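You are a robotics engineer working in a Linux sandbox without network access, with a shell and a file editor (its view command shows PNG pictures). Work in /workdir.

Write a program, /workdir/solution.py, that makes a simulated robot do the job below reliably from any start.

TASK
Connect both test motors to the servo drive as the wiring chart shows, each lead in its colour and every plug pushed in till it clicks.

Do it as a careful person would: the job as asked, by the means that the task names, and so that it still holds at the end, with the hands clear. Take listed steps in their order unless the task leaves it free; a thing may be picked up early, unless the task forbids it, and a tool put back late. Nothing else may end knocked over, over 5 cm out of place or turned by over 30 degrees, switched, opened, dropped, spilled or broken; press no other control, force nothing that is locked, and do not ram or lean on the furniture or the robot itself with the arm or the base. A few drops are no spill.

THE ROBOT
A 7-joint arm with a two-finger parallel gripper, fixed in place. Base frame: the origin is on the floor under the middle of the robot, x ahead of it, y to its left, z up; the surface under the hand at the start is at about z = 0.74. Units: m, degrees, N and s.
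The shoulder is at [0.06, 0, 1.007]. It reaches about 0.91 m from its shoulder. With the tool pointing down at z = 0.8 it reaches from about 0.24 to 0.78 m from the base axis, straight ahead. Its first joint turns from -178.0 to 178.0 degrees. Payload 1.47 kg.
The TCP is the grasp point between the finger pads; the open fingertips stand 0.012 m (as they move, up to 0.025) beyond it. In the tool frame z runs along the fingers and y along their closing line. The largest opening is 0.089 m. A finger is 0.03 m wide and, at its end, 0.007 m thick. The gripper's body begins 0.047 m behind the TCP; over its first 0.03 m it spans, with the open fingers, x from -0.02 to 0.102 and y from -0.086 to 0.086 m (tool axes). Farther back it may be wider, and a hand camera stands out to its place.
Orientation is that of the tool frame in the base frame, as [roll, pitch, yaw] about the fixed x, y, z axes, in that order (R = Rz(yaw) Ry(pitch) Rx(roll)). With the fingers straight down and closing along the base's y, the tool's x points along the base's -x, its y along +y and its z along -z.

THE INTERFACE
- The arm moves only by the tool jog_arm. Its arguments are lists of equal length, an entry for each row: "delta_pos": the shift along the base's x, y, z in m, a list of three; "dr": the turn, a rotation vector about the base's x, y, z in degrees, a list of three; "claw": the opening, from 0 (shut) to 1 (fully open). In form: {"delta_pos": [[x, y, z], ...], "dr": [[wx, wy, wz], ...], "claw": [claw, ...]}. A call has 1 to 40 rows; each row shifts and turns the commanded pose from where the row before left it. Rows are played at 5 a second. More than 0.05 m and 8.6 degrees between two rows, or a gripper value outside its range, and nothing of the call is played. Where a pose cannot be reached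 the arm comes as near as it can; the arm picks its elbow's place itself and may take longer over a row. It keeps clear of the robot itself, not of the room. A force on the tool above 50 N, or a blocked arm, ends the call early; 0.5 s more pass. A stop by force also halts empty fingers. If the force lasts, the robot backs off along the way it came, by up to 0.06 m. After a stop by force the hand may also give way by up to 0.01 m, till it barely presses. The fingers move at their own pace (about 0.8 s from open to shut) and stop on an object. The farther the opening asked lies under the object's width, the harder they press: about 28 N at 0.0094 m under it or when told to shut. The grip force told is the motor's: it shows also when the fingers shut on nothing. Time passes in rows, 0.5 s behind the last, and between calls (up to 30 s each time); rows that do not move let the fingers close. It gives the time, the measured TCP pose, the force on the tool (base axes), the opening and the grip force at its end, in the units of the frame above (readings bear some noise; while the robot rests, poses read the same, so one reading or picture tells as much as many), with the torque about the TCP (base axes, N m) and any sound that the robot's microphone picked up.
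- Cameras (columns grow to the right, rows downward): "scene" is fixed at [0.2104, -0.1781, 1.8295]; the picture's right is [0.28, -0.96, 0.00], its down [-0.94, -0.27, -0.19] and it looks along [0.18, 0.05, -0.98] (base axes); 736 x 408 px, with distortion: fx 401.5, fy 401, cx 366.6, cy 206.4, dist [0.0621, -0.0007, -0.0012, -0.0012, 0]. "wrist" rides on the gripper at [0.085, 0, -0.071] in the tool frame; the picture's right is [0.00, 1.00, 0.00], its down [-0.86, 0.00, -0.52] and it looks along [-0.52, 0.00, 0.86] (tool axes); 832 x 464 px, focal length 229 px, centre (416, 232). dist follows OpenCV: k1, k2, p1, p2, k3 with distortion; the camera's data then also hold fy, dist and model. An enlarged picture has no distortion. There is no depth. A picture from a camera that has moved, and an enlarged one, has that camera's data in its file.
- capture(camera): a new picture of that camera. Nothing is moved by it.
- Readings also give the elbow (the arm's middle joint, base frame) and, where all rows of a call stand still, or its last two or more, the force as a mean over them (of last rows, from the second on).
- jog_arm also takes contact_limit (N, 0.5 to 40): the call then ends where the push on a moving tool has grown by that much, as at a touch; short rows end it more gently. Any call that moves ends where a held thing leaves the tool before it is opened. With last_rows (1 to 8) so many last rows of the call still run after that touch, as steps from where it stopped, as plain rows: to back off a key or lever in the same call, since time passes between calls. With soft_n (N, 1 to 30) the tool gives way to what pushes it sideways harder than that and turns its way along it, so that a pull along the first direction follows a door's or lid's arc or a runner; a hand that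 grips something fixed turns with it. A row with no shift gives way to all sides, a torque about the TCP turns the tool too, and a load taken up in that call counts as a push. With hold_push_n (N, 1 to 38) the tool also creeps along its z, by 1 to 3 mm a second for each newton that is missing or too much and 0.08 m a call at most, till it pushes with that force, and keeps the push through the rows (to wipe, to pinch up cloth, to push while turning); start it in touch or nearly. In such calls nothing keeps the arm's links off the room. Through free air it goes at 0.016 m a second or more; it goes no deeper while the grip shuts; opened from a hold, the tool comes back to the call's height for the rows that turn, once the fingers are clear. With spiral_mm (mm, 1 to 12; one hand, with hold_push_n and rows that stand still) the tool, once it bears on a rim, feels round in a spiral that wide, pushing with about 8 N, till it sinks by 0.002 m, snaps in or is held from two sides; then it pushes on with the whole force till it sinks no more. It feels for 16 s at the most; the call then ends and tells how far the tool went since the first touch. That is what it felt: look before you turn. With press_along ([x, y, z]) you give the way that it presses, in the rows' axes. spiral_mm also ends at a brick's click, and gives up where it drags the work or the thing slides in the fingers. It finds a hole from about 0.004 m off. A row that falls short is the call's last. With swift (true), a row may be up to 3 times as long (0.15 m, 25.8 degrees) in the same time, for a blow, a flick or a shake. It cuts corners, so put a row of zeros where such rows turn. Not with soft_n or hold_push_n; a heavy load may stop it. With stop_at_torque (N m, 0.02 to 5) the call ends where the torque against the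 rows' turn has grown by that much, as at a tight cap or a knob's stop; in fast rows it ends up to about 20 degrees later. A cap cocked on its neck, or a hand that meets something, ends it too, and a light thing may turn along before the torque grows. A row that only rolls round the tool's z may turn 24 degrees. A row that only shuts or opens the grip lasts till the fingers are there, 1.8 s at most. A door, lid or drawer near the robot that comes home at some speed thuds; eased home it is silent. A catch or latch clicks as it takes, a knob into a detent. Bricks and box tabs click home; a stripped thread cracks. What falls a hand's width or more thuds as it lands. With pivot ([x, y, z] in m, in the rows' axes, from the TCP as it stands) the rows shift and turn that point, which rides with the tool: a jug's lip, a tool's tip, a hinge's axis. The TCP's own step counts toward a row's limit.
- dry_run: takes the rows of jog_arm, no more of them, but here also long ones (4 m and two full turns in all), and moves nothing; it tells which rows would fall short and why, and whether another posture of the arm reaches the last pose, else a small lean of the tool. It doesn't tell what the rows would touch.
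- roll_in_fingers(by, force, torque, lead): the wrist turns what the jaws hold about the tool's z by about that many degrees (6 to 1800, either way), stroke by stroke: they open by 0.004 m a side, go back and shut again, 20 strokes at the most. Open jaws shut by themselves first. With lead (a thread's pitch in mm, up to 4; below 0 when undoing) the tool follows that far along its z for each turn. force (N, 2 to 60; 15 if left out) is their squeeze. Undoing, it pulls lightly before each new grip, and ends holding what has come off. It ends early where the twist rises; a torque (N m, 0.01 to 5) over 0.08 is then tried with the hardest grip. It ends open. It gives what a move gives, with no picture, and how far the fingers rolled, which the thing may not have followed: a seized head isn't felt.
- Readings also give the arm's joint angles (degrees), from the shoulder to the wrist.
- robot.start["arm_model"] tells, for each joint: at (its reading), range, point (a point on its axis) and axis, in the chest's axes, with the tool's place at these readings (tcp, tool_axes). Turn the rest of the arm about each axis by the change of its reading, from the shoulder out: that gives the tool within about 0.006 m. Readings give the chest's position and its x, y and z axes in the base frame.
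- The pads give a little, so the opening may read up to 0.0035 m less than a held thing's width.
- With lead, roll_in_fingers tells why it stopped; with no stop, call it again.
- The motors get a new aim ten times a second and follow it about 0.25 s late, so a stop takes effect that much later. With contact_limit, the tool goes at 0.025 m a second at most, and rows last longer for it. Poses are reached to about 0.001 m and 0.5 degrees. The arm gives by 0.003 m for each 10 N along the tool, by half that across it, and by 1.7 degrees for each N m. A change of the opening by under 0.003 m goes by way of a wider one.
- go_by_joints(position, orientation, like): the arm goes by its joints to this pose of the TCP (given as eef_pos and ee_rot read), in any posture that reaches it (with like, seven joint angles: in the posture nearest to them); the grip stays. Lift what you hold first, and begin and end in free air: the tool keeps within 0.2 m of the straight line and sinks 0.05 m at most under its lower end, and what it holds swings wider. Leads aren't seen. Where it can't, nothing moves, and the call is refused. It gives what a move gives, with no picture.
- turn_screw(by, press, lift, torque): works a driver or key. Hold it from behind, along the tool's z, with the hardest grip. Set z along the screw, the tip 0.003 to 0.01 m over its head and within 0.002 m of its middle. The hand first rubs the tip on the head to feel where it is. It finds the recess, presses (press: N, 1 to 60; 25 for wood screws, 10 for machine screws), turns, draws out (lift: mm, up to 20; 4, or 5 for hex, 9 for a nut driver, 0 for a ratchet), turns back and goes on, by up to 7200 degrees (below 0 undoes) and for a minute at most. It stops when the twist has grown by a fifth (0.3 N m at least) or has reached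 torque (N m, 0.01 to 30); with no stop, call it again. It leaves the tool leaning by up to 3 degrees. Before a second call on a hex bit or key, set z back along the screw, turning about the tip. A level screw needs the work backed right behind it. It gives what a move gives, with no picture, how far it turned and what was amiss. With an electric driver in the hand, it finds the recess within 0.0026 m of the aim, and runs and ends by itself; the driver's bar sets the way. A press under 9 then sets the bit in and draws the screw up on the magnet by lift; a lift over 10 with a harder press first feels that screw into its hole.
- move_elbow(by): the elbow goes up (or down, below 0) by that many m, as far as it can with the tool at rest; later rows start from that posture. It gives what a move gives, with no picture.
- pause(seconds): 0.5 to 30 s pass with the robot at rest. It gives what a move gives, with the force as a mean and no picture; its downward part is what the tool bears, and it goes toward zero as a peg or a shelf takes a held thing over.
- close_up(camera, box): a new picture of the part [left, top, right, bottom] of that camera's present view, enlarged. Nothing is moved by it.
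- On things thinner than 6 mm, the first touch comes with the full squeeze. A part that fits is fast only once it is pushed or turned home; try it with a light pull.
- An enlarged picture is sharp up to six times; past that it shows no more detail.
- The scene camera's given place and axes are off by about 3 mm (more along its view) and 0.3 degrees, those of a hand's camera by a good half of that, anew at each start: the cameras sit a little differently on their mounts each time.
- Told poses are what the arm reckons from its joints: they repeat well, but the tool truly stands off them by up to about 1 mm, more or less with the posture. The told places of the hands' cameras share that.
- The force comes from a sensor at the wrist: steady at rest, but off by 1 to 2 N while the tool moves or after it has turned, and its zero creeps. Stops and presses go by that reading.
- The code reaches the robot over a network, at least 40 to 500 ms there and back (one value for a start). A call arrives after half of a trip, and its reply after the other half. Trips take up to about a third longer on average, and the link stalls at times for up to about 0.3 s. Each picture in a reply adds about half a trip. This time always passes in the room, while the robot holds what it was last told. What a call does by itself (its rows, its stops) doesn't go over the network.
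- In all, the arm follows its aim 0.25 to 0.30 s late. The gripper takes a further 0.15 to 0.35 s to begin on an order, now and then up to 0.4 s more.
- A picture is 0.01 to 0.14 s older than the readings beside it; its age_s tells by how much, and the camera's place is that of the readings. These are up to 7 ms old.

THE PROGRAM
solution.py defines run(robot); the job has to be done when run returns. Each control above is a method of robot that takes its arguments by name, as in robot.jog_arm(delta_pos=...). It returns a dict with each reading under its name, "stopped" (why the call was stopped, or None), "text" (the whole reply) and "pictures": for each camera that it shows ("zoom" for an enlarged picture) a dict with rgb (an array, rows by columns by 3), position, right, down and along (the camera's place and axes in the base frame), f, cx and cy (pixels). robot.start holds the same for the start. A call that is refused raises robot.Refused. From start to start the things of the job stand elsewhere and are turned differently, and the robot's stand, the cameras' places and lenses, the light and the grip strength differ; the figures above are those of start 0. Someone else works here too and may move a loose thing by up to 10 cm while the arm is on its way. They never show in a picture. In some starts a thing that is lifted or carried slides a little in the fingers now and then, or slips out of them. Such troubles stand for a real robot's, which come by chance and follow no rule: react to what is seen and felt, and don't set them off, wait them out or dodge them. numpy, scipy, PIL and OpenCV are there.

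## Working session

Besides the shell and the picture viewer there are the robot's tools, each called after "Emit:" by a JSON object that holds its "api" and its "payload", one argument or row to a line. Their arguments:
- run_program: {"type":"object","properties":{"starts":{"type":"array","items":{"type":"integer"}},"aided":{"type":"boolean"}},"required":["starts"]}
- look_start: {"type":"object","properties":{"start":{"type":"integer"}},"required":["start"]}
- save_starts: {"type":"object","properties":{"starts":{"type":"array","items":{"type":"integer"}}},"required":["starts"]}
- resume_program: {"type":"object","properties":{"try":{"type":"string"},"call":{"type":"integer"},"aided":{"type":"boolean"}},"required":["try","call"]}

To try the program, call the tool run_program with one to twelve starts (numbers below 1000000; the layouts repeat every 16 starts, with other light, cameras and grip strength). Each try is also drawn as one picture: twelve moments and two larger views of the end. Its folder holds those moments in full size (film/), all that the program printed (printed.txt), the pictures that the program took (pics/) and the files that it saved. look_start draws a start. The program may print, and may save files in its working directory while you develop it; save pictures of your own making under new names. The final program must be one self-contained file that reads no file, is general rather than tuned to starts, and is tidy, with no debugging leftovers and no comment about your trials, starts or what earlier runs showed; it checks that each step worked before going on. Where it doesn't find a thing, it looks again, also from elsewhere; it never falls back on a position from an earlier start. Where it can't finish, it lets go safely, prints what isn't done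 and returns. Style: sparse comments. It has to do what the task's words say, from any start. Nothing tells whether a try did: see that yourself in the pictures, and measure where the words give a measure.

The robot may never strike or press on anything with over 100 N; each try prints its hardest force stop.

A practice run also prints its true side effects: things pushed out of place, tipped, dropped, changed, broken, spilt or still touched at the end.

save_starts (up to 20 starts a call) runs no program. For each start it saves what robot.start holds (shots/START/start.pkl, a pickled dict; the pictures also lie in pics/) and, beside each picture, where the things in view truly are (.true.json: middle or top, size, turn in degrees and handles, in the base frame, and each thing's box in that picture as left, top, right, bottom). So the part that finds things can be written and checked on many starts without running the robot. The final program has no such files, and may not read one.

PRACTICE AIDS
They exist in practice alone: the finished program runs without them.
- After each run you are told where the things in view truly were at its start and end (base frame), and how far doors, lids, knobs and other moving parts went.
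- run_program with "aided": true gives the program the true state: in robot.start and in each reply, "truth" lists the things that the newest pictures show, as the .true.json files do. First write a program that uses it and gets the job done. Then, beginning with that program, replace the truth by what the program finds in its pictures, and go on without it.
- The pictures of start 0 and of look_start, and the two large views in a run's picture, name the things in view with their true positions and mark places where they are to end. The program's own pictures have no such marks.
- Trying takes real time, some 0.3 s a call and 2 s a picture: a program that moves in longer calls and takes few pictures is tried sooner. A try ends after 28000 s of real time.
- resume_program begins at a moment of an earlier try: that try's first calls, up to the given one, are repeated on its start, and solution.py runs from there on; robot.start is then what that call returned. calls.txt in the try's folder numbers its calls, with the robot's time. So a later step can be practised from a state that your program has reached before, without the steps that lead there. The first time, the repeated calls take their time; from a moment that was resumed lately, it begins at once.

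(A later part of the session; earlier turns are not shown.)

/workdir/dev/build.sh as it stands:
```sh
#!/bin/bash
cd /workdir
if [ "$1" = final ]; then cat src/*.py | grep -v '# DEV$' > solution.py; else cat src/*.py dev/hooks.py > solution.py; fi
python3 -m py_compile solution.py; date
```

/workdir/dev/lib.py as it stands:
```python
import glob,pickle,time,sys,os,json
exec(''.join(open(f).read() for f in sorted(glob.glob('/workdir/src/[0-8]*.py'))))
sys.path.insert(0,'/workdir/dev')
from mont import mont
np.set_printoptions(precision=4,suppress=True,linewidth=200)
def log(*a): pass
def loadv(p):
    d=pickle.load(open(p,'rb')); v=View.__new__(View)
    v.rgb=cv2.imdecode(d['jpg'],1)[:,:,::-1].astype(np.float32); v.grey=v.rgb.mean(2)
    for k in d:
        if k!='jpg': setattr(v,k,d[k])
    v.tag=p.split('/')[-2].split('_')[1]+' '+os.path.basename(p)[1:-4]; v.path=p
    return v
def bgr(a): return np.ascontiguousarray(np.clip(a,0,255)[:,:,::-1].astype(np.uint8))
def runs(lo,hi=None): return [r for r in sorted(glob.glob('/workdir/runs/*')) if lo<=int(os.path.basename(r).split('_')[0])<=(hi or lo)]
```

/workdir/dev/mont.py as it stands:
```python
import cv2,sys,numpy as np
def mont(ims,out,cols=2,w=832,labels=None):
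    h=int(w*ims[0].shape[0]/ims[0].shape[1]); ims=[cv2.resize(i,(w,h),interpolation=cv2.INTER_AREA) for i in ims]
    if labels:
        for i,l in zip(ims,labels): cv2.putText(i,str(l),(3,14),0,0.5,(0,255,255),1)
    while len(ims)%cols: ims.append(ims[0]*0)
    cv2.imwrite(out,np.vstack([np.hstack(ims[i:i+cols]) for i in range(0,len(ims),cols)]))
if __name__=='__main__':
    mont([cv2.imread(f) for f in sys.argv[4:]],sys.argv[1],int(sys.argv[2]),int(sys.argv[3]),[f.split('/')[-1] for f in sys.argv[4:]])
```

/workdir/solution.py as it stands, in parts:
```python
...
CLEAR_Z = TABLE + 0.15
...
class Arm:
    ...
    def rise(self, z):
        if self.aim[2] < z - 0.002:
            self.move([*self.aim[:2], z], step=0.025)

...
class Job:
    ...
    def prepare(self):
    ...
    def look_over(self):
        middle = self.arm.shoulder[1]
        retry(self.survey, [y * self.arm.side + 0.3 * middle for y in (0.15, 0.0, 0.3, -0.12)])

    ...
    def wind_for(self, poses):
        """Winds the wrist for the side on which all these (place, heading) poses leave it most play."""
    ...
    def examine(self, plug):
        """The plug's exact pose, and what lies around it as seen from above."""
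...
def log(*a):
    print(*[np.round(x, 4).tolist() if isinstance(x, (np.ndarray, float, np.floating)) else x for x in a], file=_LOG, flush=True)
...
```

```bash
cd /workdir && cat src/30_rig.py src/40_plug.py src/50_survey.py
```

```text
# ---------------------------------------------------------------- the rig

def bearing_of_leads(views):
    """The direction from the shoulder in which the purple and orange things lie."""
    found = []
    for view in views:
        scores = colour_scores(cv2.GaussianBlur(view.rgb, (0, 0), 0.7), (0.09, -0.07))
        for name, weight in (("purple", 3), ("orange", 1)):
            pixels = np.argwhere((scores[name] > 0.6) & (view.grey > 60))[:, ::-1]
            offsets = (view.at_height(pixels, TABLE) - SHOULDER)[:, :2]
            offsets = offsets[np.linalg.norm(offsets, axis=1) < 0.85]
            found += [np.unique(np.round(offsets / 0.02), axis=0)] * weight
    cells = np.concatenate(found)
    return bearing(cells.mean(0)) if len(cells) > 60 else None


def find_front(view, guess):
    """The foot of the row of dark housings: its middle and the heading into it."""
    grey = view.grey.copy()
    grey[265:] = np.nan
    best = (0.0, None, None)
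    for heading in guess + np.arange(-45, 45.1, 0.5):
        ahead, left, _ = frame(heading).T
        sheet = Sheet.spanning([*SHOULDER[:2], TABLE], ahead, left, (0.35, 0.8), (-0.75, 0.75), 0.003)
        flat = np.log(view.flatten(grey, sheet, np.nan) + 10)
        steps = np.lib.stride_tricks.sliding_window_view(flat, 26, axis=1)
        drop = np.minimum(steps[..., :2].mean(2) - steps[..., 3:5].mean(2),
                          steps[..., :2].mean(2) - steps[..., 5:].mean(2))
        edge = np.clip(np.nan_to_num(drop) / 0.6, 0, 1)
        column = int(edge.sum(0).argmax())
        solid = ndimage.binary_opening(ndimage.uniform_filter1d(edge[:, column], 9) > 0.35, np.ones(20))
        runs, count = ndimage.label(ndimage.binary_closing(solid, np.ones(30)))
        if not count:
            continue
        rows = np.flatnonzero(runs == np.bincount(runs)[1:].argmax() + 1)
        if edge[rows, column].sum() > best[0] and len(rows) * sheet.pitch > 0.4:
            best = (edge[rows, column].sum(), sheet.place([column + 2.2, rows.mean()]), heading)
            front_len = len(rows) * sheet.pitch  # DEV
    if best[1] is None:
        raise Trouble("the drive and the motors are not in view")
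    log('front', *best, front_len)  # DEV
    return best[1], best[2]


def read_chart(view):
    """The connections as (colour, terminal, terminal), with the twelve terminals counted from the left."""
    behind = int(view.project([0.03, 0.0, TABLE + 0.07])[1])
    paper = view.rgb[max(behind, 0):]
    middle = paper[:, 300:532].reshape(-1, 3)
    neutral = np.median(chroma(middle[middle.min(1) > np.percentile(middle.min(1), 60)]), 0)
    scores = colour_scores(cv2.GaussianBlur(paper, (0, 0), 0.7), neutral + (0.04, -0.06))
    thickness = {name: ndimage.distance_transform_edt(s > 0.45).astype(np.float32) for name, s in scores.items()}
    radius = float(np.median([t.max() for t in thickness.values()]))
    dots = [(name, pixel) for name, t in thickness.items() for pixel, _ in peaks(t, 3 * radius + 1, 0.6 * radius + 0.5)]
    if not 12 <= len(dots) <= 60:
        raise Trouble("the chart's terminals are not in view")
    places = np.array([pixel for _, pixel in dots], float)
    rows = [np.flatnonzero(np.abs((places - a) @ unit([a[1] - b[1], b[0] - a[0]])) < 0.8 * radius)
            for a, b in itertools.combinations(places, 2) if np.linalg.norm(a - b) > 10 * radius]
    row = sorted(max(rows, key=len, default=[]), key=lambda i: -places[i, 0])
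    wiring = []
    for name, score in scores.items():
        terminals = [k for k, i in enumerate(row) if dots[i][0] == name]
        if len(terminals) != 4:
            raise Trouble(f"the chart's {name} terminals were not made out")
        line = cv2.dilate(score, np.ones((2, 2), np.uint8))[::2, ::2] > 0.35
        ways = routes(np.where(line, 0.02, 1.0), places[[row[k] for k in terminals]] / 2)
        for i, j in min(PAIRINGS, key=lambda pairing: sum(ways[pair][0] for pair in pairing)):
            if (terminals[i] in DRIVE) == (terminals[j] in DRIVE):
                raise Trouble(f"a {name} line of the chart was not followed from a motor to the drive")
            wiring.append((name, terminals[i], terminals[j]))
    return wiring


def find_rings(view, centre, half_width):
    """The light rims of the sockets, where they fall on the upright plane through centre."""
    sheet = Sheet.spanning(centre, np.array([0.0, 1.0, 0.0]), UP, (-half_width, half_width), (-0.022, 0.022), 0.0002)
    flat = np.log(view.flatten(view.grey, sheet, 60.0) + 20)
    ridge = cv2.GaussianBlur(flat, (0, 0), 1.0) - cv2.GaussianBlur(flat, (0, 0), 4.0)
    y, x = np.mgrid[-32:33, -32:33] * sheet.pitch
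    sector = (np.floor(np.arctan2(y, x) / np.pi * 6) % 12).astype(int)
    fits = []
    for radius in RING_RADII:
        rim = np.exp(-0.5 * ((np.hypot(x, y) - radius) / 0.0002) ** 2).astype(np.float32)
        arcs = [cv2.filter2D(ridge, -1, rim * (sector == k) / rim[sector == k].sum()) for k in range(12)]
        fits.append(np.exp(np.mean(np.log(np.clip(arcs, 0.001, None)), 0)))
    fits = np.array(fits)
    rings = [(sheet.place(pixel), fits[:, pixel[1], pixel[0]].argmax() == 1, value)
             for pixel, value in peaks(fits.max(0), 0.03 / sheet.pitch, 0.05)]
    log('rings', [(np.round(p, 4).tolist()[1:], bool(b), round(v, 3)) for p, b, v in rings])  # DEV
    return rings


@dataclass
class Socket:
    name: str
    mouth: np.ndarray
    heading: float
    wide: bool


def map_sockets(views):
    """The twelve sockets from the left, from pictures taken along the rig."""
    sightings = sorted(((place, wide, view.position) for view in views for place, wide, _ in
                        find_rings(view, [0.0, view.position[1], TABLE + SOCKET_HEIGHT], 0.16)), key=lambda s: -s[0][1])
    breaks = [0] + [i for i in range(1, len(sightings)) if sightings[i - 1][0][1] - sightings[i][0][1] > 0.012]
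    found = []
    for start, end in zip(breaks, breaks[1:] + [None]):
        group = sightings[start:end]
        if len(group) < 2:
            continue
        mouth = meeting_point([s[2] for s in group], [s[0] - s[2] for s in group])
        miss = max(np.linalg.norm(np.cross(mouth - s[2], unit(s[0] - s[2]))) for s in group)
        log('socket', mouth, len(group), miss)  # DEV
        if miss < 0.002 and abs(mouth[2] - TABLE - SOCKET_HEIGHT) < 0.008:
            found.append((mouth, np.mean([s[1] for s in group]) > 0.5))
    if len(found) != len(TERMINALS):
        raise Trouble(f"{len(found)} sockets were seen instead of {len(TERMINALS)}")
    sockets = []
    for housing in (range(0, 3), DRIVE, range(9, 12)):
        mouths = np.array([found[k][0] for k in housing])
        heading = bearing(mouths[0] - mouths[-1]) - 90.0
        sockets += [Socket(TERMINALS[k], found[k][0], heading, found[k][1]) for k in housing]
    return sockets


# ---------------------------------------------------------------- plugs

CIRCLE = np.array([[0.0, np.cos(a), np.sin(a)] for a in np.linspace(0, 2 * np.pi, 32, endpoint=False)])


@dataclass(eq=False)
class Plug:
    colour: str
    centre: np.ndarray
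    heading: float
    rise: float = 0.0
    terminal: int | None = None

    @classmethod
    def seated_in(cls, socket, colour, terminal=None):
        return cls(colour, socket.mouth - BODY_FRONT * frame(socket.heading)[:, 0], socket.heading, 0.0, terminal)

    @property
    def axes(self):
        return frame(self.heading, self.rise)

    @property
    def radius(self):
        return BODY_RADIUS[self.colour]

    def at(self, station):
        return self.centre + np.multiply.outer(station, self.axes[:, 0])

    def moved(self, turn, shift):
        axis = turn @ self.axes[:, 0]
        return Plug(self.colour, turn @ self.centre + shift, bearing(axis), np.degrees(np.arcsin(axis[2])))

    def outline(self):
        """Points along its flanks and its axis."""
        body = self.at(np.linspace(BODY_REAR, BODY_FRONT, 8))
        flank = self.radius * self.axes[:, 1]
        return np.vstack([body + flank, body - flank, self.at(np.linspace(BOOT_END, PIN_TIP, 12))])

    def parts(self):
        """Its convex parts, each as what it looks like and the (station, radius) of its circles."""
        r, cable = self.radius, CABLE_RADIUS[self.colour]
        return (("colour", ((BOOT_END - 0.005, cable), (BOOT_END, cable))),
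                ("black", ((BOOT_END, cable + 0.0006), (BODY_REAR, 0.62 * r))),
                ("colour", ((BODY_REAR, r - 0.0015), (BODY_REAR + 0.002, r), (COLLAR, r))),
                ("metal", ((COLLAR, r), (BODY_FRONT - 0.001, r))),
                ("colour", ((BODY_FRONT - 0.001, r), (BODY_FRONT, r - 0.001))),
                ("metal", ((BODY_FRONT, 0.47 * r), (PIN_TIP, 0.47 * r))))


class Evidence:
    """How well a plug's pose explains the part of a picture around a first guess."""
    INK = {"colour": (255, 0, 0), "black": (0, 255, 0), "metal": (0, 0, 0)}

    def __init__(self, view, guess):
        self.view = view
        box = view.project(np.vstack([guess.at(s) + 0.02 * CIRCLE @ guess.axes.T for s in (-0.045, 0.035)]))
        self.corner = np.clip(box.min(0), 0, [830, 462]).astype(int)
        end = np.maximum(box.max(0).astype(int), self.corner + 2)
        crop = np.s_[self.corner[1]:end[1], self.corner[0]:end[0]]
        own = np.clip((view.colours[guess.colour][crop] - 0.45) / 0.2, -1, 1)
        hidden = np.max([s[crop] for name, s in view.colours.items() if name != guess.colour], 0) > 0.4
        black = np.minimum(1.4 * view.dark[crop] - 0.7, -own)
        self.weights = np.dstack([own, black, 0 * own]) * ~hidden[..., None] / np.float32(255)
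        self.area = max(float(self.draw(guess).sum()) / 255, 50.0)

    def draw(self, plug):
        canvas = np.zeros(self.weights.shape, np.uint8)
        axes = plug.axes
        circle, eye = CIRCLE @ axes.T, (self.view.position - plug.centre) @ axes[:, 0]
        for look, circles in sorted(plug.parts(), key=lambda part: -max(part[1][0][0] - eye, eye - part[1][-1][0])):
            points = np.vstack([plug.centre + station * axes[:, 0] + radius * circle for station, radius in circles])
            pixels = self.view.project(points) - self.corner
            outward = pixels - pixels.mean(0)
            pixels -= 0.6 * np.clip(outward / (0.3 * np.abs(outward).max(0)), -1, 1)  # OpenCV draws that much wider
            cv2.fillConvexPoly(canvas, cv2.convexHull(np.int32(pixels * 64)), self.INK[look], cv2.LINE_AA, 6)
        return canvas

    def score(self, plug):
        return float(np.vdot(self.weights, self.draw(plug).astype(np.float32))) / self.area


def fit_plug(views, pose_of, steps, starts=None):
    """The plug pose_of(values) that fits the pictures best, and how well: near 1 if it is plainly there."""
    steps = np.asarray(steps, float)
    evidence = [Evidence(view, pose_of(0 * steps)) for view in views]

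    def misfit(x):
        plug = pose_of(x * steps)
        return -np.mean([e.score(plug) for e in evidence])

    x = min((np.asarray(start) / steps for start in starts or [0 * steps]), key=misfit)
    for size in (1.0, -0.4):
        simplex = np.vstack([x, x + size * np.eye(len(x))])
        x = optimize.minimize(misfit, x, method="Nelder-Mead",
                              options={"initial_simplex": simplex, "xatol": 0.02, "fatol": 2e-4, "maxfev": 300}).x
    return pose_of(x * steps), min(e.score(pose_of(x * steps)) for e in evidence)


# ---------------------------------------------------------------- the leads on the bench

def lattice(stations, offsets):
    return np.array(list(itertools.product(stations, offsets)))


def resample(path, spacing):
    run = np.r_[0, np.cumsum(np.linalg.norm(np.diff(path, axis=0), axis=1))]
    stations = np.linspace(0, run[-1], max(round(run[-1] / spacing), 3) + 1)
    return np.column_stack([np.interp(stations, run, column) for column in path.T])


def draped(path, ends):
    """Heights along a cable, which comes down from each seated plug to the bench."""
    run = np.arange(len(path)) * LINK
    lift = np.zeros(len(path))
    for plug, distance in zip(ends, (run, run[::-1])):
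        if plug.terminal is not None:
            lift = np.maximum(lift, np.cos(np.minimum(distance / 0.15, 1) * np.pi / 2) ** 2)
    return TABLE + 0.003 + lift * (SOCKET_HEIGHT - 0.003)


@dataclass(eq=False)
class Lead:
    ends: list
    path: np.ndarray
    goals: tuple = ()

    def points(self):
        return np.vstack([self.path] + [plug.outline() for plug in self.ends])


class Survey:
    """The bench from above, out of pictures that were all taken from one place."""

    def __init__(self, views):
        self.eye = views[0].position
        self.sheet = Sheet.spanning([0, 0, TABLE + 0.007], *np.eye(3)[:2], (-0.48, 0.03), (-0.66, 0.66), 0.0015)
        self.colours = {name: np.max([v.flatten(v.colours[name], self.sheet) for v in views], 0) for name in HUES}
        self.dark = np.max([v.flatten(v.dark, self.sheet) for v in views], 0)

    def slid_to(self, places, z):
        """Places moved along their lines of sight to another height."""
        rays = np.asarray(places) - self.eye
        return self.eye + rays * np.expand_dims((z - self.eye[2]) / rays[..., 2], -1)

    def pixel(self, places):
        return self.sheet.pixel(self.slid_to(places, self.sheet.corner[2]))

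    def others(self, colour):
        return np.max([s for name, s in self.colours.items() if name != colour], 0)

    def loose_plugs(self, colour, seated):
        """The likeliest plugs of a colour apart from the seated ones, best first, each with its score."""
        own = np.clip(self.colours[colour] / 0.7, 0, 1)
        other = np.clip((self.others(colour) - 0.25) / 0.4, 0, 1)
        thick = (cv2.GaussianBlur(own, (0, 0), 2.2) > 0.5).astype(np.uint8)
        for plug in seated:
            a, b = self.pixel(plug.at(np.array([BOOT_END, BODY_FRONT]))).round().astype(int).tolist()
            cv2.line(thick, a, b, 0, 13)
        centres = np.argwhere(thick)[:, ::-1]
        if not len(centres):
            return []
        r, body = BODY_RADIUS[colour], np.linspace(-0.013, 0.006, 6)
        template = ((np.maximum(own, 0.6 * other), 1.0, lattice(body, np.array([-1, -0.5, 0.5, 1]) * (r - 0.0015))),
                    (own, -0.7, lattice(body, (-r - 0.004, r + 0.004))),
                    (np.maximum(self.dark, 0.4 * other) - 0.5 * own, 0.5, lattice((-0.025, -0.022, -0.019), (-0.001, 0.001))),
                    (own, -0.5, lattice((0.013, 0.021, 0.025), (-0.002, 0.002))),
                    (np.maximum(own, 0.6 * other), 0.2, lattice((-0.036, -0.032), (0.0,))))
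        best, headings = np.zeros(own.shape, np.float32), np.zeros(own.shape)
        for heading in range(-180, 180, 6):
            turn = frame(heading)[:2, :2] / self.sheet.pitch
            score = sum(weight * sample(image, centres[:, None] + points @ turn.T).mean(1)
                        for image, weight, points in template)
            better = score > best[centres[:, 1], centres[:, 0]]
            best[centres[better, 1], centres[better, 0]] = score[better]
            headings[centres[better, 1], centres[better, 0]] = heading
        plugs = []
        for pixel, score in itertools.islice(peaks(best, 0.012 / self.sheet.pitch, 0.6), 8):
            centre = np.r_[self.sheet.place(pixel)[:2], TABLE + r]
            plugs.append((Plug(colour, centre, headings[pixel[1], pixel[0]]), score))
        return plugs

    def trace(self, plugs, connections):
        """Pairs the four plugs of a colour by following their cables, and gives each lead its connection."""
        colour = plugs[0].colour
        own, other = (cv2.dilate(m, np.ones((2, 2), np.uint8))[::2, ::2] for m in (self.colours[colour], self.others(colour)))
        cost = np.where(own > 0.4, 2.0 - own, np.where((other > 0.4) | (self.dark[::2, ::2] > 0.7), 4.0, 12.0))
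        ways = routes(cost, self.pixel([plug.at(BOOT_END) for plug in plugs]) / 2)
        paths = {pair: self.sheet.place(ndimage.gaussian_filter1d(2.0 * way, 1.5, axis=0, mode="nearest"))
                 for pair, (_, way) in ways.items()}

        def doubt(pair, connection):
            ends = [plugs[i] for i in pair]
            if any(plug.terminal not in (None, *connection) for plug in ends):
                return np.inf
            length = np.linalg.norm(np.diff(paths[pair], axis=0), axis=1).sum()
            unseen = ways[pair][0] * 2 * self.sheet.pitch - length
            lean = (ends[0].centre[1] + ends[1].centre[1]) * np.sign(np.mean(connection) - 5.5)
            return unseen + 2 * abs(length - CABLE_LENGTH) + lean

        choices = [list(zip(order, connections)) for pairing in PAIRINGS for order in (pairing, pairing[::-1])]
        log('   pairing', colour, [round(float(sum(doubt(*part) for part in c)), 2) for c in choices])  # DEV
        leads = []
        for pair, connection in min(choices, key=lambda choice: sum(doubt(*part) for part in choice)):
            ends, path = [plugs[i] for i in pair], resample(paths[pair], LINK)
            goals = connection if ends[0].centre[1] > ends[1].centre[1] else connection[::-1]
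            if any(plug.terminal not in (None, goal) for plug, goal in zip(ends, goals)):
                goals = goals[::-1]
            leads.append(Lead(ends, self.slid_to(path, draped(path, ends)), goals))
        return leads
```

```bash
cd /workdir && cat src/60_plan.py; grep -v '^    #' runs/010_start0/log.txt | grep -v 'found\|room' | cut -c1-200 | head -120
```

```text
# ---------------------------------------------------------------- planning

def room_for_fingers(centre, heading, opening, points):
    """How far the points lie outside the patch that the two fingers cover; below 0 if one is inside."""
    if not len(points):
        return 1.0
    local = np.abs((points[:, :2] - centre[:2]) @ frame(heading)[:2, :2])
    return float((local - [0.015, opening / 2 + 0.007]).max(1).min())


def room_at_plug(plug, points):
    return max(room_for_fingers(plug.at(station), plug.heading, 2 * plug.radius + 0.007, points)
               for station in GRIP_STATIONS)


def hand_is_clear(position, hand, opening, seated):
    """Whether the hand in this pose keeps off the housings and the seated plugs."""
    slices = ((-FINGERTIP, 0.015, 0.007), (-0.005, 0.015, 0.013), (0.015, 0.015, 0.022),
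              (0.03, 0.018, 0.034), (0.047, 0.02, 0.05), (0.077, 0.04, 0.06))
    corners = [(a * depth, b * (opening / 2 + width), z) for z, depth, width in slices for a in (-1, 1) for b in (-1, 1)]
    points = position + np.array(corners + [(-0.104, b * 0.025, 0.057) for b in (-1, 1)]) @ hand.T
    tops = TABLE + np.where(points[:, 0] < 0.006, 0.079, 0.108)
    if np.any((points[:, 0] > -0.0015) & (np.abs(points[:, 1]) < 0.39) & (points[:, 2] < tops)):
        return False
    for plug in seated:
        local = (plug.outline() + plug.radius * UP - position) @ hand
        width = np.interp(local[:, 2], [s[0] for s in slices], [s[2] for s in slices])
        if np.any((local[:, 2] > -FINGERTIP) & (np.abs(local[:, 0]) < 0.018) & (np.abs(local[:, 1]) < opening / 2 + width)):
            return False
    return True


def lean_needed(position, shoulder):
    """Degrees by which the fingers must swing outward for the arm to reach this place."""
    height = position[2] + 0.15 - shoulder[2]
    span = 0.076 + np.sqrt(max((REACH - 0.076) ** 2 - height ** 2, 0.0))
    return max(0.0, np.degrees((np.linalg.norm((position - shoulder)[:2]) - span) / 0.15))


def bent_cable(first, second):
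    """The smooth curve that a cable takes between two plugs."""
    start, end = first.at(BOOT_END)[:2], second.at(BOOT_END)[:2]
    count = round(CABLE_LENGTH / LINK)
    t = (np.arange(count) + 0.5) / count
    way = 1 if (end - start) @ frame(first.heading + wrap(second.heading - first.heading) / 2)[:2, 1] < 0 else -1
    even = np.radians(first.heading + 180 + (180 * way + wrap(second.heading - first.heading)) * t)

    def curve(bends):
        angle = even + bends[0] * np.sin(np.pi * t) + bends[1] * np.sin(2 * np.pi * t)
        return start + LINK * np.cumsum(np.c_[np.cos(angle), np.sin(angle)], 0)

    path = curve(optimize.least_squares(lambda bends: np.r_[curve(bends)[-1] - end, 0.002 * bends], [0.0, 0.0]).x)
    return np.c_[path, draped(path, (first, second))]


def choose_plug(leads, sockets, side, setbacks):
    """The (lead, end) to plug in next: the first of the order in which cables bury the fewest loose plugs."""
    loose = [(lead, end) for lead in leads for end in (0, 1) if lead.ends[end].terminal is None]
    states = np.arange(1 << len(loose))
    cost = np.zeros((len(states), len(loose)))
    for lead in leads:
        bits = [1 << loose.index((lead, end)) if (lead, end) in loose else 0 for end in (0, 1)]
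        for done in {0, bits[0], bits[1], sum(bits)}:
            ends = [Plug.seated_in(sockets[goal], plug.colour, goal) if done & bit else plug
                    for plug, goal, bit in zip(lead.ends, lead.goals, bits)]
            path = bent_cable(*ends) if done else lead.path
            seated = [plug for plug in ends if plug.terminal is not None]
            now = states & sum(bits) == done
            cost[now] += 0.02 * (len(seated) == 1)
            for i, (owner, end) in enumerate(loose):
                plug = owner.ends[end]
                if not hand_is_clear(plug.at(GRIP_STATIONS[0]) + 0.02 * UP, plug.axes, 0.026, seated):
                    cost[now, i] += 1.0
                elif owner is not lead:
                    room = room_at_plug(plug, Lead(ends, path).points()) - 0.003
                    cost[now, i] += 0.5 - 0.5 * np.tanh(room / (0.014 if done else 0.004))
    rest = np.zeros(len(states))
    for state in states[-2::-1]:
        rest[state] = min(cost[state, i] + rest[state | 1 << i] for i in range(len(loose)) if not state >> i & 1)

    def total(i):
        lead, end = loose[i]
        crossing = np.sign(5.5 - np.mean(lead.goals)) != side
        return 1.2 * cost[0, i] + rest[1 << i] + 0.04 * crossing + 0.3 * setbacks[lead.goals[end]]

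    log('   plan', {TERMINALS[l.goals[e]]: (round(cost[0, i], 2).item(), round(total(i), 2).item()) for i, (l, e) in enumerate(loose)})  # DEV
    return loose[min(range(len(loose)), key=total)]


def trailed(chain, shifts):
    """Where a chain of points comes to lie when its last one is drawn along each of the shifts."""
    links = np.linalg.norm(np.diff(chain, axis=0), axis=1)
    chains = np.repeat(chain[None], len(shifts), 0)
    for _ in range(20):
        chains[:, -1] += shifts / 20
        for i in range(len(chain) - 2, -1, -1):
            back = chains[:, i] - chains[:, i + 1]
            chains[:, i] = chains[:, i + 1] + back * (links[i] / np.linalg.norm(back, axis=1))[:, None]
    return chains


def good_place(plug, shoulder):
    x, y, _ = plug.centre
    return -0.25 < x < -0.06 and abs(y) < 0.44 and 0.27 < np.linalg.norm((plug.centre - shoulder)[:2]) < 0.68


def plan_pull(lead, end, leads, shoulder):
    """For a plug that can't be gripped: where to pinch its cable, the cable's heading there, and the shift."""
    plug, partner = lead.ends[end], lead.ends[1 - end]
    path = lead.path[::-1] if end else lead.path
    foreign = np.vstack([other.points() for other in leads if other is not lead] + [partner.outline()])
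    seated = [p for other in leads for p in other.ends if p.terminal is not None]
    best = (-np.inf, None)
    for k in range(1, min(len(path) - 18, 46), 2):
        heading = bearing(path[max(k - 2, 0)] - path[k + 2])
        grip = np.r_[path[k, :2], TABLE + FINGERTIP]
        room = room_for_fingers(grip, heading, PINCH_OPENING, np.vstack([foreign, path[k + 10:]])) - 0.003
        if room < -0.002 or lean_needed(grip, shoulder) > 0 or not hand_is_clear(grip, frame(heading), PINCH_OPENING, seated):
            continue
        chain = np.vstack([plug.at(0.005), plug.at(BOOT_END), path[k:0:-4][::-1]])[:, :2]
        shifts = np.array([length * frame(heading + 180 + turn)[:2, 0]
                           for length in np.arange(0.03, 0.19, 0.015) for turn in range(-80, 81, 20)])
        for shift, points in zip(shifts, trailed(chain, shifts)):
            way = unit(points[0] - points[1])
            after = Plug(plug.colour, np.r_[points[0] - 0.005 * way, plug.centre[2]], bearing(way))
            tether = (len(path) - 1 - k) * LINK - np.linalg.norm(points[-1] - path[-1, :2])
            if not good_place(after, shoulder) or (partner.terminal is not None and tether < 0.015):
                continue
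            if not 0.22 < np.linalg.norm(points[-1] - shoulder[:2]) < 0.69:
                continue
            worth = (min(room_at_plug(after, foreign), 0.02) + 1.5 * min(room, 0.005) - 0.05 * k * LINK
                     - 0.06 * np.linalg.norm(shift) - 0.0001 * abs(after.heading))
            if worth > best[0]:
                best = (worth, (path[k], heading, np.r_[shift, 0.0]))
                note = (k, room, shift, after.centre, after.heading, room_at_plug(after, foreign))  # DEV
    if best[1] is None:
        raise Trouble("its cable offers no free hold")
    log('   pull', best[0], *note)  # DEV
    return best[1]


def plan_rest(lead, end, leads, near, shoulder):
    """A free place on the bench to lay a held plug down."""
    plug, partner = lead.ends[end], lead.ends[1 - end]
    foreign = np.vstack([other.points() for other in leads if other is not lead] + [partner.outline()])
    places = [Plug(plug.colour, np.array([x, near[1] + y, TABLE + plug.radius]), 0.0)
              for x in np.arange(-0.24, -0.07, 0.01) for y in np.arange(-0.15, 0.151, 0.01)]
    places = [p for p in places if good_place(p, shoulder) and np.linalg.norm(p.centre - partner.centre) < 0.27]
    if not places:
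        raise Trouble("there is no place to lay the plug down")
    return max(places, key=lambda p: min(room_at_plug(p, foreign), 0.015) - 0.05 * np.linalg.norm(p.centre - near))


front 188.37840270996094 [0.5902, -0.0632, 0.74] -0.3497 0.741
front 202.17630004882812 [0.5902, -0.0617, 0.74] -0.3497 0.744
wiring [('orange', 0, 4), ('orange', 6, 9), ('purple', 1, 3), ('purple', 8, 10), ('green', 2, 5), ('green', 7, 11)]
corner 0.1664 [0.0, -0.0019, 0.0009]
corner 0.1454 [-0.0, -0.0003, 0.0005]
shift [-0.0011, 0.001, 0.0006]
rings [([0.2836, 0.7774], False, 0.384), ([0.2332, 0.7776], False, 0.337), ([0.3342, 0.7772], True, 0.313)]
rings [([0.2849, 0.7774], False, 0.366), ([0.2343, 0.7776], False, 0.35), ([0.1235, 0.7782], False, 0.345), ([0.0735, 0.7784], True, 0.299), ([0.3357, 0.7772], True, 0.283), ([0.3755, 0.8038], False, 
rings [([0.1243, 0.7788], False, 0.363), ([0.0743, 0.779], True, 0.341), ([0.0243, 0.7792], False, 0.336), ([0.2353, 0.7784], False, 0.323), ([-0.0255, 0.7794], True, 0.302)]
rings [([0.0245, 0.7796], False, 0.356), ([-0.0253, 0.7798], True, 0.347), ([-0.0749, 0.7802], False, 0.343), ([0.0745, 0.7794], True, 0.331), ([-0.1245, 0.7804], False, 0.317), ([0.1247, 0.7792], Fal
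rings [([-0.0767, 0.7808], False, 0.36), ([-0.1263, 0.7808], False, 0.36), ([-0.0269, 0.7804], True, 0.345), ([0.0229, 0.7802], False, 0.322), ([-0.2349, 0.7812], True, 0.319)]
rings [([-0.2359, 0.7814], True, 0.376), ([-0.2851, 0.7816], False, 0.356), ([-0.1273, 0.7812], False, 0.354), ([-0.3341, 0.7818], False, 0.339), ([-0.0779, 0.7812], False, 0.325)]
rings [([-0.2864, 0.7826], False, 0.375), ([-0.3352, 0.7828], False, 0.37), ([-0.2374, 0.7824], True, 0.355)]
socket [-0.0016, 0.334, 0.7795] 2 0.0
socket [-0.0014, 0.284, 0.7793] 2 0.0
socket [-0.0012, 0.2341, 0.7795] 3 0.0003
socket [-0.0007, 0.1242, 0.7796] 3 0.0003
socket [-0.0004, 0.0744, 0.7795] 3 0.0003
socket [0.0007, 0.0242, 0.7788] 3 0.0004
socket [0.0008, -0.0259, 0.7787] 3 0.0004
socket [0.0016, -0.076, 0.7786] 3 0.0004
socket [0.0016, -0.1262, 0.7787] 3 0.0004
socket [0.0014, -0.2362, 0.7798] 3 0.0004
socket [0.0015, -0.2859, 0.7801] 2 0.0003
socket [0.0015, -0.3355, 0.7803] 2 0.0003
   pairing orange [0.96, -0.64, 4.17, 4.18, 4.02, 4.33]
   pairing purple [0.77, -0.42, 3.1, 3.11, 2.95, 3.26]
   pairing green [7.33, 7.64, 7.49, 7.48, 0.97, -0.66]
   lengths [0.385, 0.37, 0.375, 0.37, 0.37, 0.365]
   plan {'X2': (6.0, 8.33), 'left PWR': (0.0, 6.67), 'X4': (0.0, 6.52), 'right PWR': (0.0, 6.66), 'X1': (0.0, 6.68), 'left BRK': (0.0, 6.53), 'X6': (0.11, 7.28), 'right BRK': (0.0, 6.5), 'left ENC': (
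WORK purple right BRK [-0.177, -0.1485, 0.7465] 0.0
   examine [-0.176, -0.1489, 0.7446] 2.3 2.4 score 0.86 err mm [-102.8, -302.2, -1.4] yaw -11.0 tilt 90
   inhand [-0.0414, -0.2865, 0.7822] 0.3 -1.8 score 0.88 err mm [31.7, -439.8, 36.2] yaw -13.1 tilt 90
   held was [0.0059, -0.0, -0.0212] 2.2712 now Plug(colour='purple', centre=array([ 0.00329001,  0.00013296, -0.01949411]), heading=3.580963357795166e-17, rise=np.float64(0.3624029755157366), terminal
rings [([-0.2861, 0.7795], False, 0.399)]
   ring [array([ 0.    , -0.0002, -0.0006])]
   depth 0.0093 [-1.5091, 1.4908, 2.4]
   pairing orange [0.95, -0.65, 4.38, 4.39, 4.23, 4.53]
   pairing purple [inf, -0.5, inf, 3.57, inf, 3.73]
   pairing green [4.75, 5.05, 4.91, 4.89, 0.97, -0.66]
   lengths [0.38, 0.37, 0.375, 0.385, 0.37, 0.365]
   plan {'X2': (6.02, 8.26), 'left PWR': (0.02, 6.65), 'X4': (0.02, 6.36), 'right PWR': (0.02, 6.36), 'X1': (0.02, 6.59), 'left BRK': (0.02, 6.47), 'X6': (0.02, 7.18), 'left ENC': (0.02, 7.26), 'X3': 
WORK orange right PWR [-0.0825, -0.117, 0.7485] -6.0
   examine [-0.0829, -0.1172, 0.7465] -7.7 0.2 score 0.84 err mm [0.6, -0.5, -1.5] yaw -0.1 tilt 90
   inhand [-0.0409, -0.2367, 0.7827] -0.2 -2.8 score 0.83 err mm [-2.1, -0.2, 0.7] yaw 0.5 tilt 90
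   held was [0.0057, 0.0, -0.0199] 0.3443 now Plug(colour='orange', centre=array([ 2.85555844e-03, -6.37671714e-05, -1.74133704e-02]), heading=-7.003374109866095e-17, rise=np.float64(-2.34690486996163
rings [([-0.2362, 0.7796], True, 0.351)]
   ring [array([ 0.    ,  0.    , -0.0002])]
   depth 0.0088 [-2.0097, 1.5878, 1.8]
   pairing orange [inf, -0.7, inf, 5.25, inf, 5.4]
   pairing purple [inf, -0.58, inf, 5.07, inf, 5.39]
   pairing green [-0.11, 1.69, 6.52, 6.4, 6.56, 6.36]
   lengths [0.38, 0.39, 0.375, 0.375, 0.375, 0.02]
   plan {'X2': (6.04, 8.99), 'left PWR': (0.04, 7.35), 'X4': (0.04, 7.15), 'X1': (0.04, 7.28), 'left BRK': (0.04, 7.14), 'X6': (0.81, 7.17), 'X3': (0.04, 7.15), 'left ENC': (0.04, 7.97), 'X5': (0.04, 
WORK green right ENC [-0.1245, -0.4005, 0.7465] -144.0
   examine [-0.1232, -0.4009, 0.7351] -153.2 -24.9 score 0.01 err mm [-38.2, -19.1, -10.9] yaw 1.5 tilt 90
TROUBLE it is no longer where it was seen
   pairing orange [inf, 5.51, inf, 5.66, inf, -0.71]
   pairing purple [inf, 5.07, inf, 5.37, inf, -0.59]
   pairing green [-0.61, 1.0, 5.86, 5.56, 5.72, 5.71]
   lengths [0.375, 0.395, 0.37, 0.375, 0.37, 0.365]
   plan {'X2': (6.04, 9.37), 'left PWR': (0.04, 7.68), 'X4': (0.04, 7.49), 'X1': (0.04, 7.75), 'left BRK': (0.05, 7.53), 'X6': (0.96, 7.69), 'X3': (0.04, 7.56), 'left ENC': (0.04, 8.32), 'right ENC': 
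WORK orange X4 [-0.0675, -0.033, 0.7485] 36.0
   examine [-0.0655, -0.0334, 0.7461] 31.9 0.7 score 0.66 err mm [0.5, 0.2, -1.9] yaw -0.5 tilt 90
   inhand [-0.043, -0.0262, 0.7814] 0.5 -3.4 score 0.84 err mm [-1.9, -0.7, 0.4] yaw 0.2 tilt 89
   held was [0.0061, 0.0, -0.0198] 1.0152 now Plug(colour='orange', centre=array([ 2.17712602e-03,  2.93656725e-05, -1.70127638e-02]), heading=7.899480288459469e-17, rise=np.float64(-2.342829145113799
rings [([-0.0261, 0.7789], True, 0.359)]
   ring [array([ 0.    , -0.0002,  0.0002])]
   depth -0.003 [-2.2024, 0.3866, -0.2]
   inhand [-0.0383, -0.026, 0.7787] 0.5 0.3 score 0.8 err mm [-2.2, -0.5, 0.7] yaw 0.1 tilt 93
   held was [0.0022, 0.0, -0.017] -2.3428 now Plug(colour='orange', centre=array([ 0.00276095, -0.00015934, -0.01731006]), heading=4.874060556253148e-17, rise=np.float64(-2.1788877275107956), terminal
rings [([-0.0263, 0.7793], True, 0.336)]
   ring [array([ 0.    , -0.0004,  0.0006])]
   depth 0.0081 [-2.0, -0.0122, 2.8]
   pairing orange [inf, -0.67, inf, inf, inf, inf]
   pairing purple [inf, 5.04, inf, 5.25, inf, -0.57]
   pairing green [3.11, 3.93, 3.92, 3.12, 2.8, 3.92]
   lengths [0.385, 0.4, 0.375, 0.38, 0.02, 0.76]
   plan {'X2': (6.02, 9.2), 'left PWR': (0.02, 7.55), 'X1': (0.02, 7.49), 'left BRK': (0.02, 7.34), 'X6': (1.96, 8.53), 'left ENC': (0.02, 7.56), 'X3': (0.03, 7.85), 'X5': (0.02, 7.21), 'right ENC': (
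WORK green X5 [-0.111, 0.0225, 0.7465] 6.0
   examine [-0.1113, 0.0227, 0.7446] 7.0 2.0 score 0.87 err mm [1.1, -0.3, -1.4] yaw -0.4 tilt 90
   inhand [-0.0404, -0.0769, 0.7798] 0.6 -0.9 score 0.89 err mm [-0.7, -0.4, -1.2] yaw 0.3 tilt 88
   held was [0.0061, 0.0, -0.0214] 2.0077 now Plug(colour='green', centre=array([ 0.00437581,  0.00022475, -0.01997241]), heading=-2.9245130462590355e-17, rise=np.float64(0.8682220472270543), terminal
rings [([-0.0762, 0.7784], False, 0.378)]
   ring [array([ 0.    , -0.0002, -0.0002])]
   depth -0.0022 [-2.6012, 0.1841, -1.1]
   inhand [-0.0373, -0.0763, 0.7779] 0.3 0.4 score 0.86 err mm [-0.5, 0.2, -1.1] yaw -0.0 tilt 89
   held was [0.0044, 0.0002, -0.02] 0.8682 now Plug(colour='green', centre=array([ 4.91193822e-03, -5.44949657e-05, -2.00321334e-02]), heading=2.800437582975564e-17, rise=np.float64(1.373503474032447)
rings [([-0.0762, 0.779], False, 0.405)]
   ring [array([ 0.    , -0.0002,  0.0004])]
   depth -0.0016 [-2.6, -0.0159, -0.4]
   inhand [-0.0375, -0.077, 0.7782] 0.5 -0.1 score 0.87 err mm [-0.8, -0.5, -0.8] yaw 0.2 tilt 89
   held was [0.0049, -0.0001, -0.02] 1.3735 now Plug(colour='green', centre=array([ 0.00485179, -0.00022565, -0.02002156]), heading=3.6181403815037326e-17, rise=np.float64(1.3740483295754395), termina
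rings [([-0.0764, 0.7788], False, 0.404)]
   ring [array([ 0.    , -0.0004,  0.0002])]
   depth -0.0018 [-1.6012, 0.1902, 0.6]
   inhand [-0.0377, -0.0761, 0.7785] 0.3 -0.1 score 0.86 err mm [-1.0, -0.6, -0.5] yaw 0.0 tilt 89
   held was [0.0049, -0.0002, -0.02] 1.374 now Plug(colour='green', centre=array([ 4.46513103e-03,  9.31237177e-05, -2.03160898e-02]), heading=2.801536908954119e-17, rise=np.float64(1.0605524681898648
rings [([-0.0762, 0.7788], False, 0.39)]
   ring [array([ 0.    , -0.0002,  0.0002])]
   depth -0.002 [-1.2024, 0.3927, -0.2]
TROUBLE it did not go in as it was held
   pairing orange [inf, -0.66, inf, inf, inf, inf]
   pairing purple [inf, 4.19, inf, -0.57, inf, 4.34]
   pairing green [0.96, 1.91, 2.71, 2.61, 1.25, 2.22]
   lengths [0.38, 0.4, 0.37, 0.38, 0.375, 0.58]
   plan {'X2': (6.02, 10.87), 'left PWR': (0.02, 9.3), 'X1': (0.02, 9.17), 'left BRK': (0.02, 9.11), 'X6': (2.04, 10.49), 'left ENC': (0.02, 9.53), 'X3': (0.02, 9.11), 'right ENC': (0.02, 9.4), 'X5': 
WORK green X3 [-0.0765, -0.117, 0.7465] 0.0
   examine [-0.0768, -0.1169, 0.7463] -1.8 -5.2 score 0.85 err mm [1.7, -0.2, -2.7] yaw -0.2 tilt 82
   inhand [-0.0403, 0.0238, 0.7789] 0.6 -0.9 score 0.85 err mm [1.1, -0.7, -2.1] yaw 0.2 tilt 87
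   held was [0.0056, -0.0, -0.0191] -5.2514 now Plug(colour='green', centre=array([ 0.00509455, -0.00028448, -0.01857571]), heading=1.201333831297932e-16, rise=np.float64(-6.42707912136187), terminal=
rings [([0.0234, 0.7794], False, 0.389)]
   ring [array([ 0.    , -0.0008,  0.0006])]
   depth -0.0003 [-2.5993, -0.1159, 0.5]
   inhand [-0.0385, 0.0237, 0.7794] 0.4 -0.1 score 0.85 err mm [0.8, -0.8, -1.6] yaw 0.0 tilt 88
   held was [0.0051, -0.0003, -0.0186] -6.4271 now Plug(colour='green', centre=array([ 0.00485972, -0.00035334, -0.01828847]), heading=-4.8806053816476076e-17, rise=np.float64(-6.412496626783253), ter
rings [([0.0234, 0.7796], False, 0.394)]
   ring [array([ 0.    , -0.0008,  0.0008])]
   depth -0.0002 [-1.3981, -0.3085, 0.3]
   inhand [-0.0376, 0.0242, 0.7786] 0.3 0.3 score 0.84 err mm [0.7, -0.3, -1.4] yaw -0.1 tilt 88
```

```bash
cd /workdir && ls runs/010_start0 | grep -v '^v' | tr '\n' ' '; ls runs/010_start0 | grep in_hand | tr '\n' ' '; cat > /tmp/a.py <<'E'
exec(open('/workdir/dev/lib.py').read())
fs=sorted(glob.glob('/workdir/runs/010_start0/v*in_hand.pkl'))
ims=[bgr(loadv(f).rgb) for f in [fs[0],fs[2],fs[5],fs[9]]]
cv2.imwrite('/workdir/v/a.png',np.vstack([np.hstack(ims[:2]),np.hstack(ims[2:])]))
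E
python3 /tmp/a.py; grep -n -A14 'WORK orange X4' runs/010_start0/log.txt | tail -3 | cut -c1-100;  grep -B3 -A1 'depth' runs/010_start0/log.txt | grep '#' | head -14 | cut -c1-330
```

```text
calls.txt film film.png log.txt pics printed.txt s0032.jpg s0051.jpg s0071.jpg s0081.jpg s0108.jpg s0142.jpg s0174.jpg s0200.jpg s0221.jpg s0243.jpg s0263.jpg s0272.jpg s0294.jpg s0327.jpg s0363.jpg s0383.jpg s0417.jpg s0451.jpg s0472.jpg s0506.jpg s0539.jpg s0572.jpg s0606.jpg s0640.jpg s0664.jpg solution.py v0043_look_in_hand.pkl v0063_look_in_hand.pkl v0095_look_in_hand.pkl v0099_look_in_hand.pkl v0120_look_in_hand.pkl v0124_look_in_hand.pkl v0128_look_in_hand.pkl v0132_look_in_hand.pkl v0154_look_in_hand.pkl v0158_look_in_hand.pkl v0162_look_in_hand.pkl v0166_look_in_hand.pkl v0188_look_in_hand.pkl v0192_look_in_hand.pkl v0213_look_in_hand.pkl v0235_look_in_hand.pkl v0255_look_in_hand.pkl v0305_look_in_hand.pkl v0309_look_in_hand.pkl v0313_look_in_hand.pkl v0317_look_in_hand.pkl v0341_look_in_hand.pkl v0345_look_in_hand.pkl v0349_look_in_hand.pkl v0353_look_in_hand.pkl v0375_look_in_hand.pkl v0395_look_in_hand.pkl v0399_look_in_hand.pkl v0403_look_in_hand.pkl v0407_look_in_hand.pkl v0429_look_in_hand.pkl v0433_look_in_hand.pkl v0437_look_in_hand.pkl v0441_look_in_hand.pkl v0484_look_in_hand.pkl v0488_look_in_hand.pkl v0492_look_in_hand.pkl v0496_look_in_hand.pkl v0517_look_in_hand.pkl v0521_look_in_hand.pkl v0525_look_in_hand.pkl v0529_look_in_hand.pkl v0550_look_in_hand.pkl v0554_look_in_hand.pkl v0558_look_in_hand.pkl v0562_look_in_hand.pkl v0584_look_in_hand.pkl v0588_look_in_hand.pkl v0592_look_in_hand.pkl v0596_look_in_hand.pkl v0618_look_in_hand.pkl v0622_look_in_hand.pkl v0626_look_in_hand.pkl v0630_look_in_hand.pkl 176-   room -0.014 0.016 True 1.0
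177-    #89 jog t 141.7 [0.5197, -0.0976, 0.8149] F [-0.7, -1.1, -0.5] w 0.0249 J [55, 39, -72, 124,
178-    #90 jog t 144.3 [0.5196, -0.0984, 0.7658] F [-0.1, 0.0, 0.3] w 0.0249 J [49, 43, -63, 124, 5
    #44 jog t 65.8 [0.5558, -0.3477, 0.7995] F [-0.3, 0.2, -0.3] w 0.0127 J [7, 56, -59, 89, 51, 65, 116] 
    #45 jog t 68.8 [0.5684, -0.3476, 0.8009] F [-1.5, 1.5, 2.4] w 0.0127 J [6, 57, -58, 85, 50, 67, 118] 18.0 heard: snap stopped in row 11: the force on the tool changed by as much as was asked; the commanded pose now lies on the row's line, as far along as the tool got
    #46 jog t 69.6 [0.5682, -0.3477, 0.8007] F [-2.3, 0.3, 0.3] w 0.0127 J [6, 57, -58, 85, 51, 66, 118] 
    #64 jog t 93.4 [0.5561, -0.2978, 0.7974] F [-0.3, -1.1, -0.8] w 0.0163 J [16, 51, -60, 100, 53, 59, 116] 
    #65 jog t 96.4 [0.5674, -0.2978, 0.7983] F [-2.0, 1.6, 1.8] w 0.0163 J [15, 52, -59, 97, 53, 60, 118] 18.0 heard: snap stopped in row 11: the force on the tool changed by as much as was asked; the commanded pose now lies on the row's line, as far along as the tool got
    #66 jog t 97.2 [0.5675, -0.2978, 0.7984] F [-1.8, 2.2, 1.4] w 0.0163 J [15, 52, -59, 97, 53, 60, 118] 
    #96 jog t 151.7 [0.5571, -0.0876, 0.7955] F [-0.5, 1.1, 0.4] w 0.0163 J [53, 47, -69, 118, 58, 55, 131] 
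    #97 jog t 153.5 [0.5572, -0.0883, 0.7948] F [-2.2, 0.4, -0.2] w 0.0163 J [52, 48, -69, 117, 57, 55, 131] 18.0 stopped in row 6: the force on the tool changed by as much as was asked; the commanded pose now lies on the row's line, as far along as the tool got
    #98 jog t 154.5 [0.5483, -0.0874, 0.7959] F [0.5, -0.3, -0.3] w 0.0163 J [54, 46, -70, 120, 58, 54, 130] 
    #100 jog t 155.9 [0.5571, -0.0881, 0.7961] F [-0.1, -0.4, 0.3] w 0.0163 J [52, 47, -69, 118, 58, 55, 131] 
    #101 jog t 158.7 [0.5676, -0.0879, 0.7979] F [-2.0, 0.0, 2.8] w 0.0163 J [51, 48, -68, 115, 57, 56, 132] 18.0 heard: snap stopped in row 11: the force on the tool changed by as much as was asked; the commanded pose now lies on the row's line, as far along as the tool got
    #102 jog t 159.5 [0.5676, -0.0879, 0.7979] F [-2.9, -0.4, 1.5] w 0.0163 J [51, 48, -68, 115, 57, 56, 132] 
    #121 jog t 184.8 [0.5565, -0.1377, 0.7992] F [0.0, 0.4, 0.0] w 0.0127 J [43, 48, -67, 112, 52, 59, 129] 
    #122 jog t 186.7 [0.5574, -0.1385, 0.7977] F [-2.6, 0.2, -1.1] w 0.0127 J [42, 48, -67, 112, 52, 59, 130] 18.0 stopped in row 7: the force on the tool changed by as much as was asked; the commanded pose now lies on the row's line, as far along as the tool got
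```

View /workdir/v/a.png

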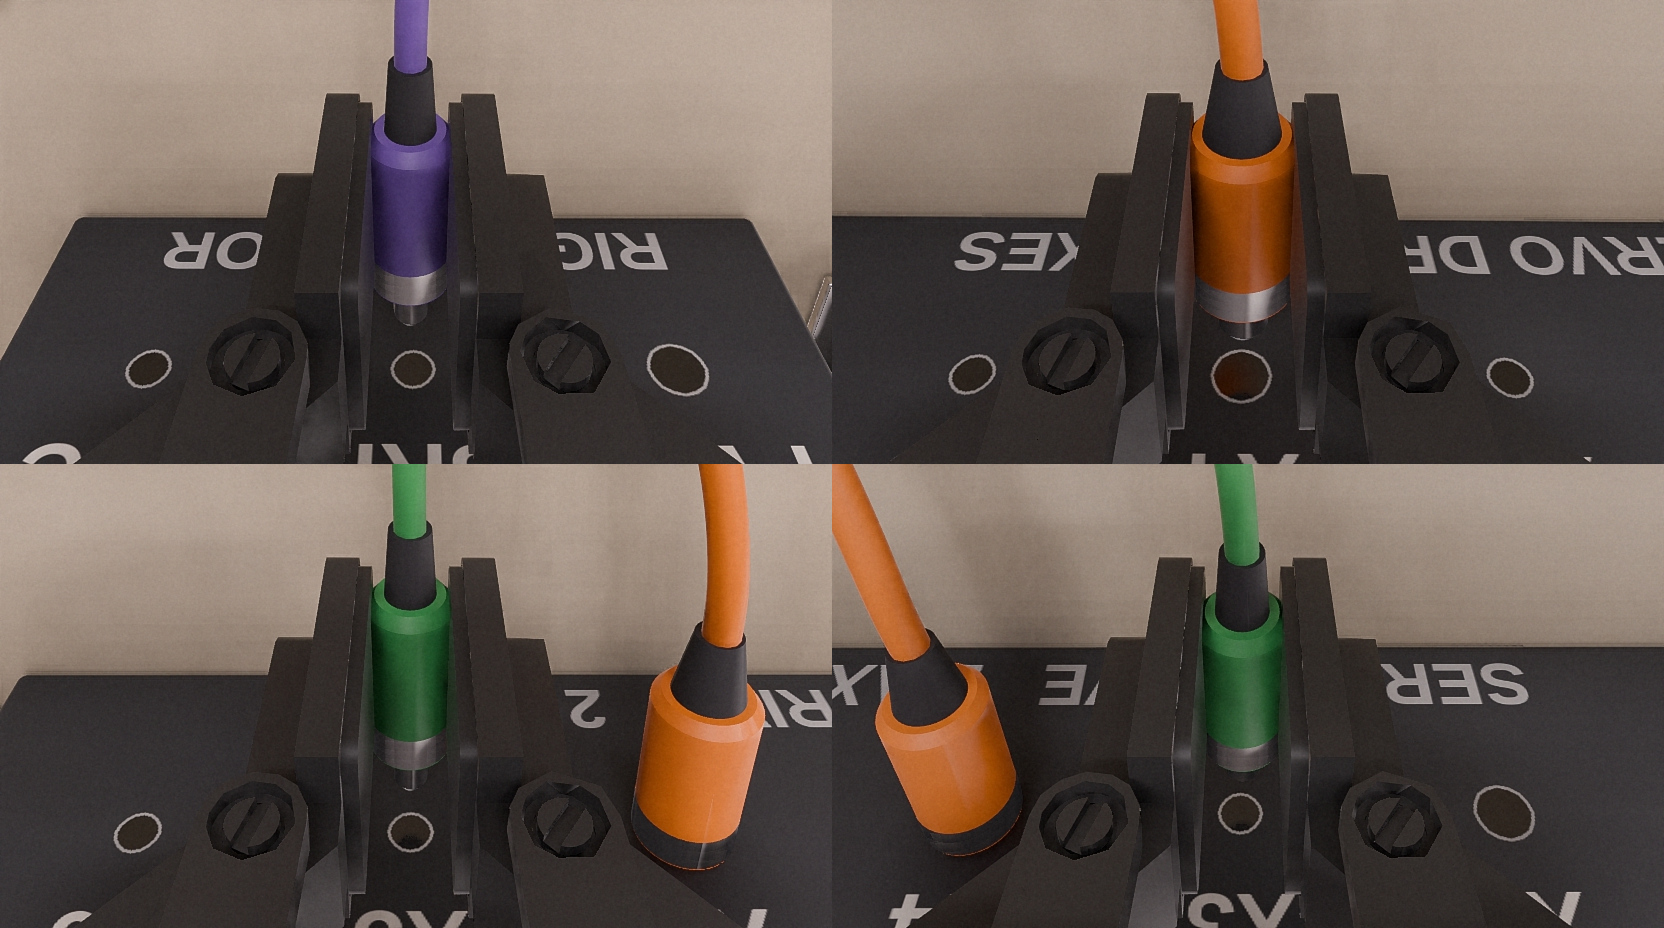

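```bash
cd /workdir && cat > dev/x_run.py <<'E'
def _run(robot):
    job = Job(robot); job.prepare(); job.look_over()
    plugs = [p for l in job.leads for p in l.ends if p.colour != 'purple' and p.centre[1] * job.arm.side > -0.05]
    for p in plugs[:4]:
        try:
            job.arm.rise(CLEAR_Z); job.wind_for([(p.centre, p.heading)]); job.examine(p)
        except Trouble as t: log('TROUBLE', t)
    job.arm.rise(CLEAR_Z)
E
dev/build.sh; cat dev/x_run.py >> solution.py
```

```text
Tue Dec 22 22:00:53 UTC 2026
```

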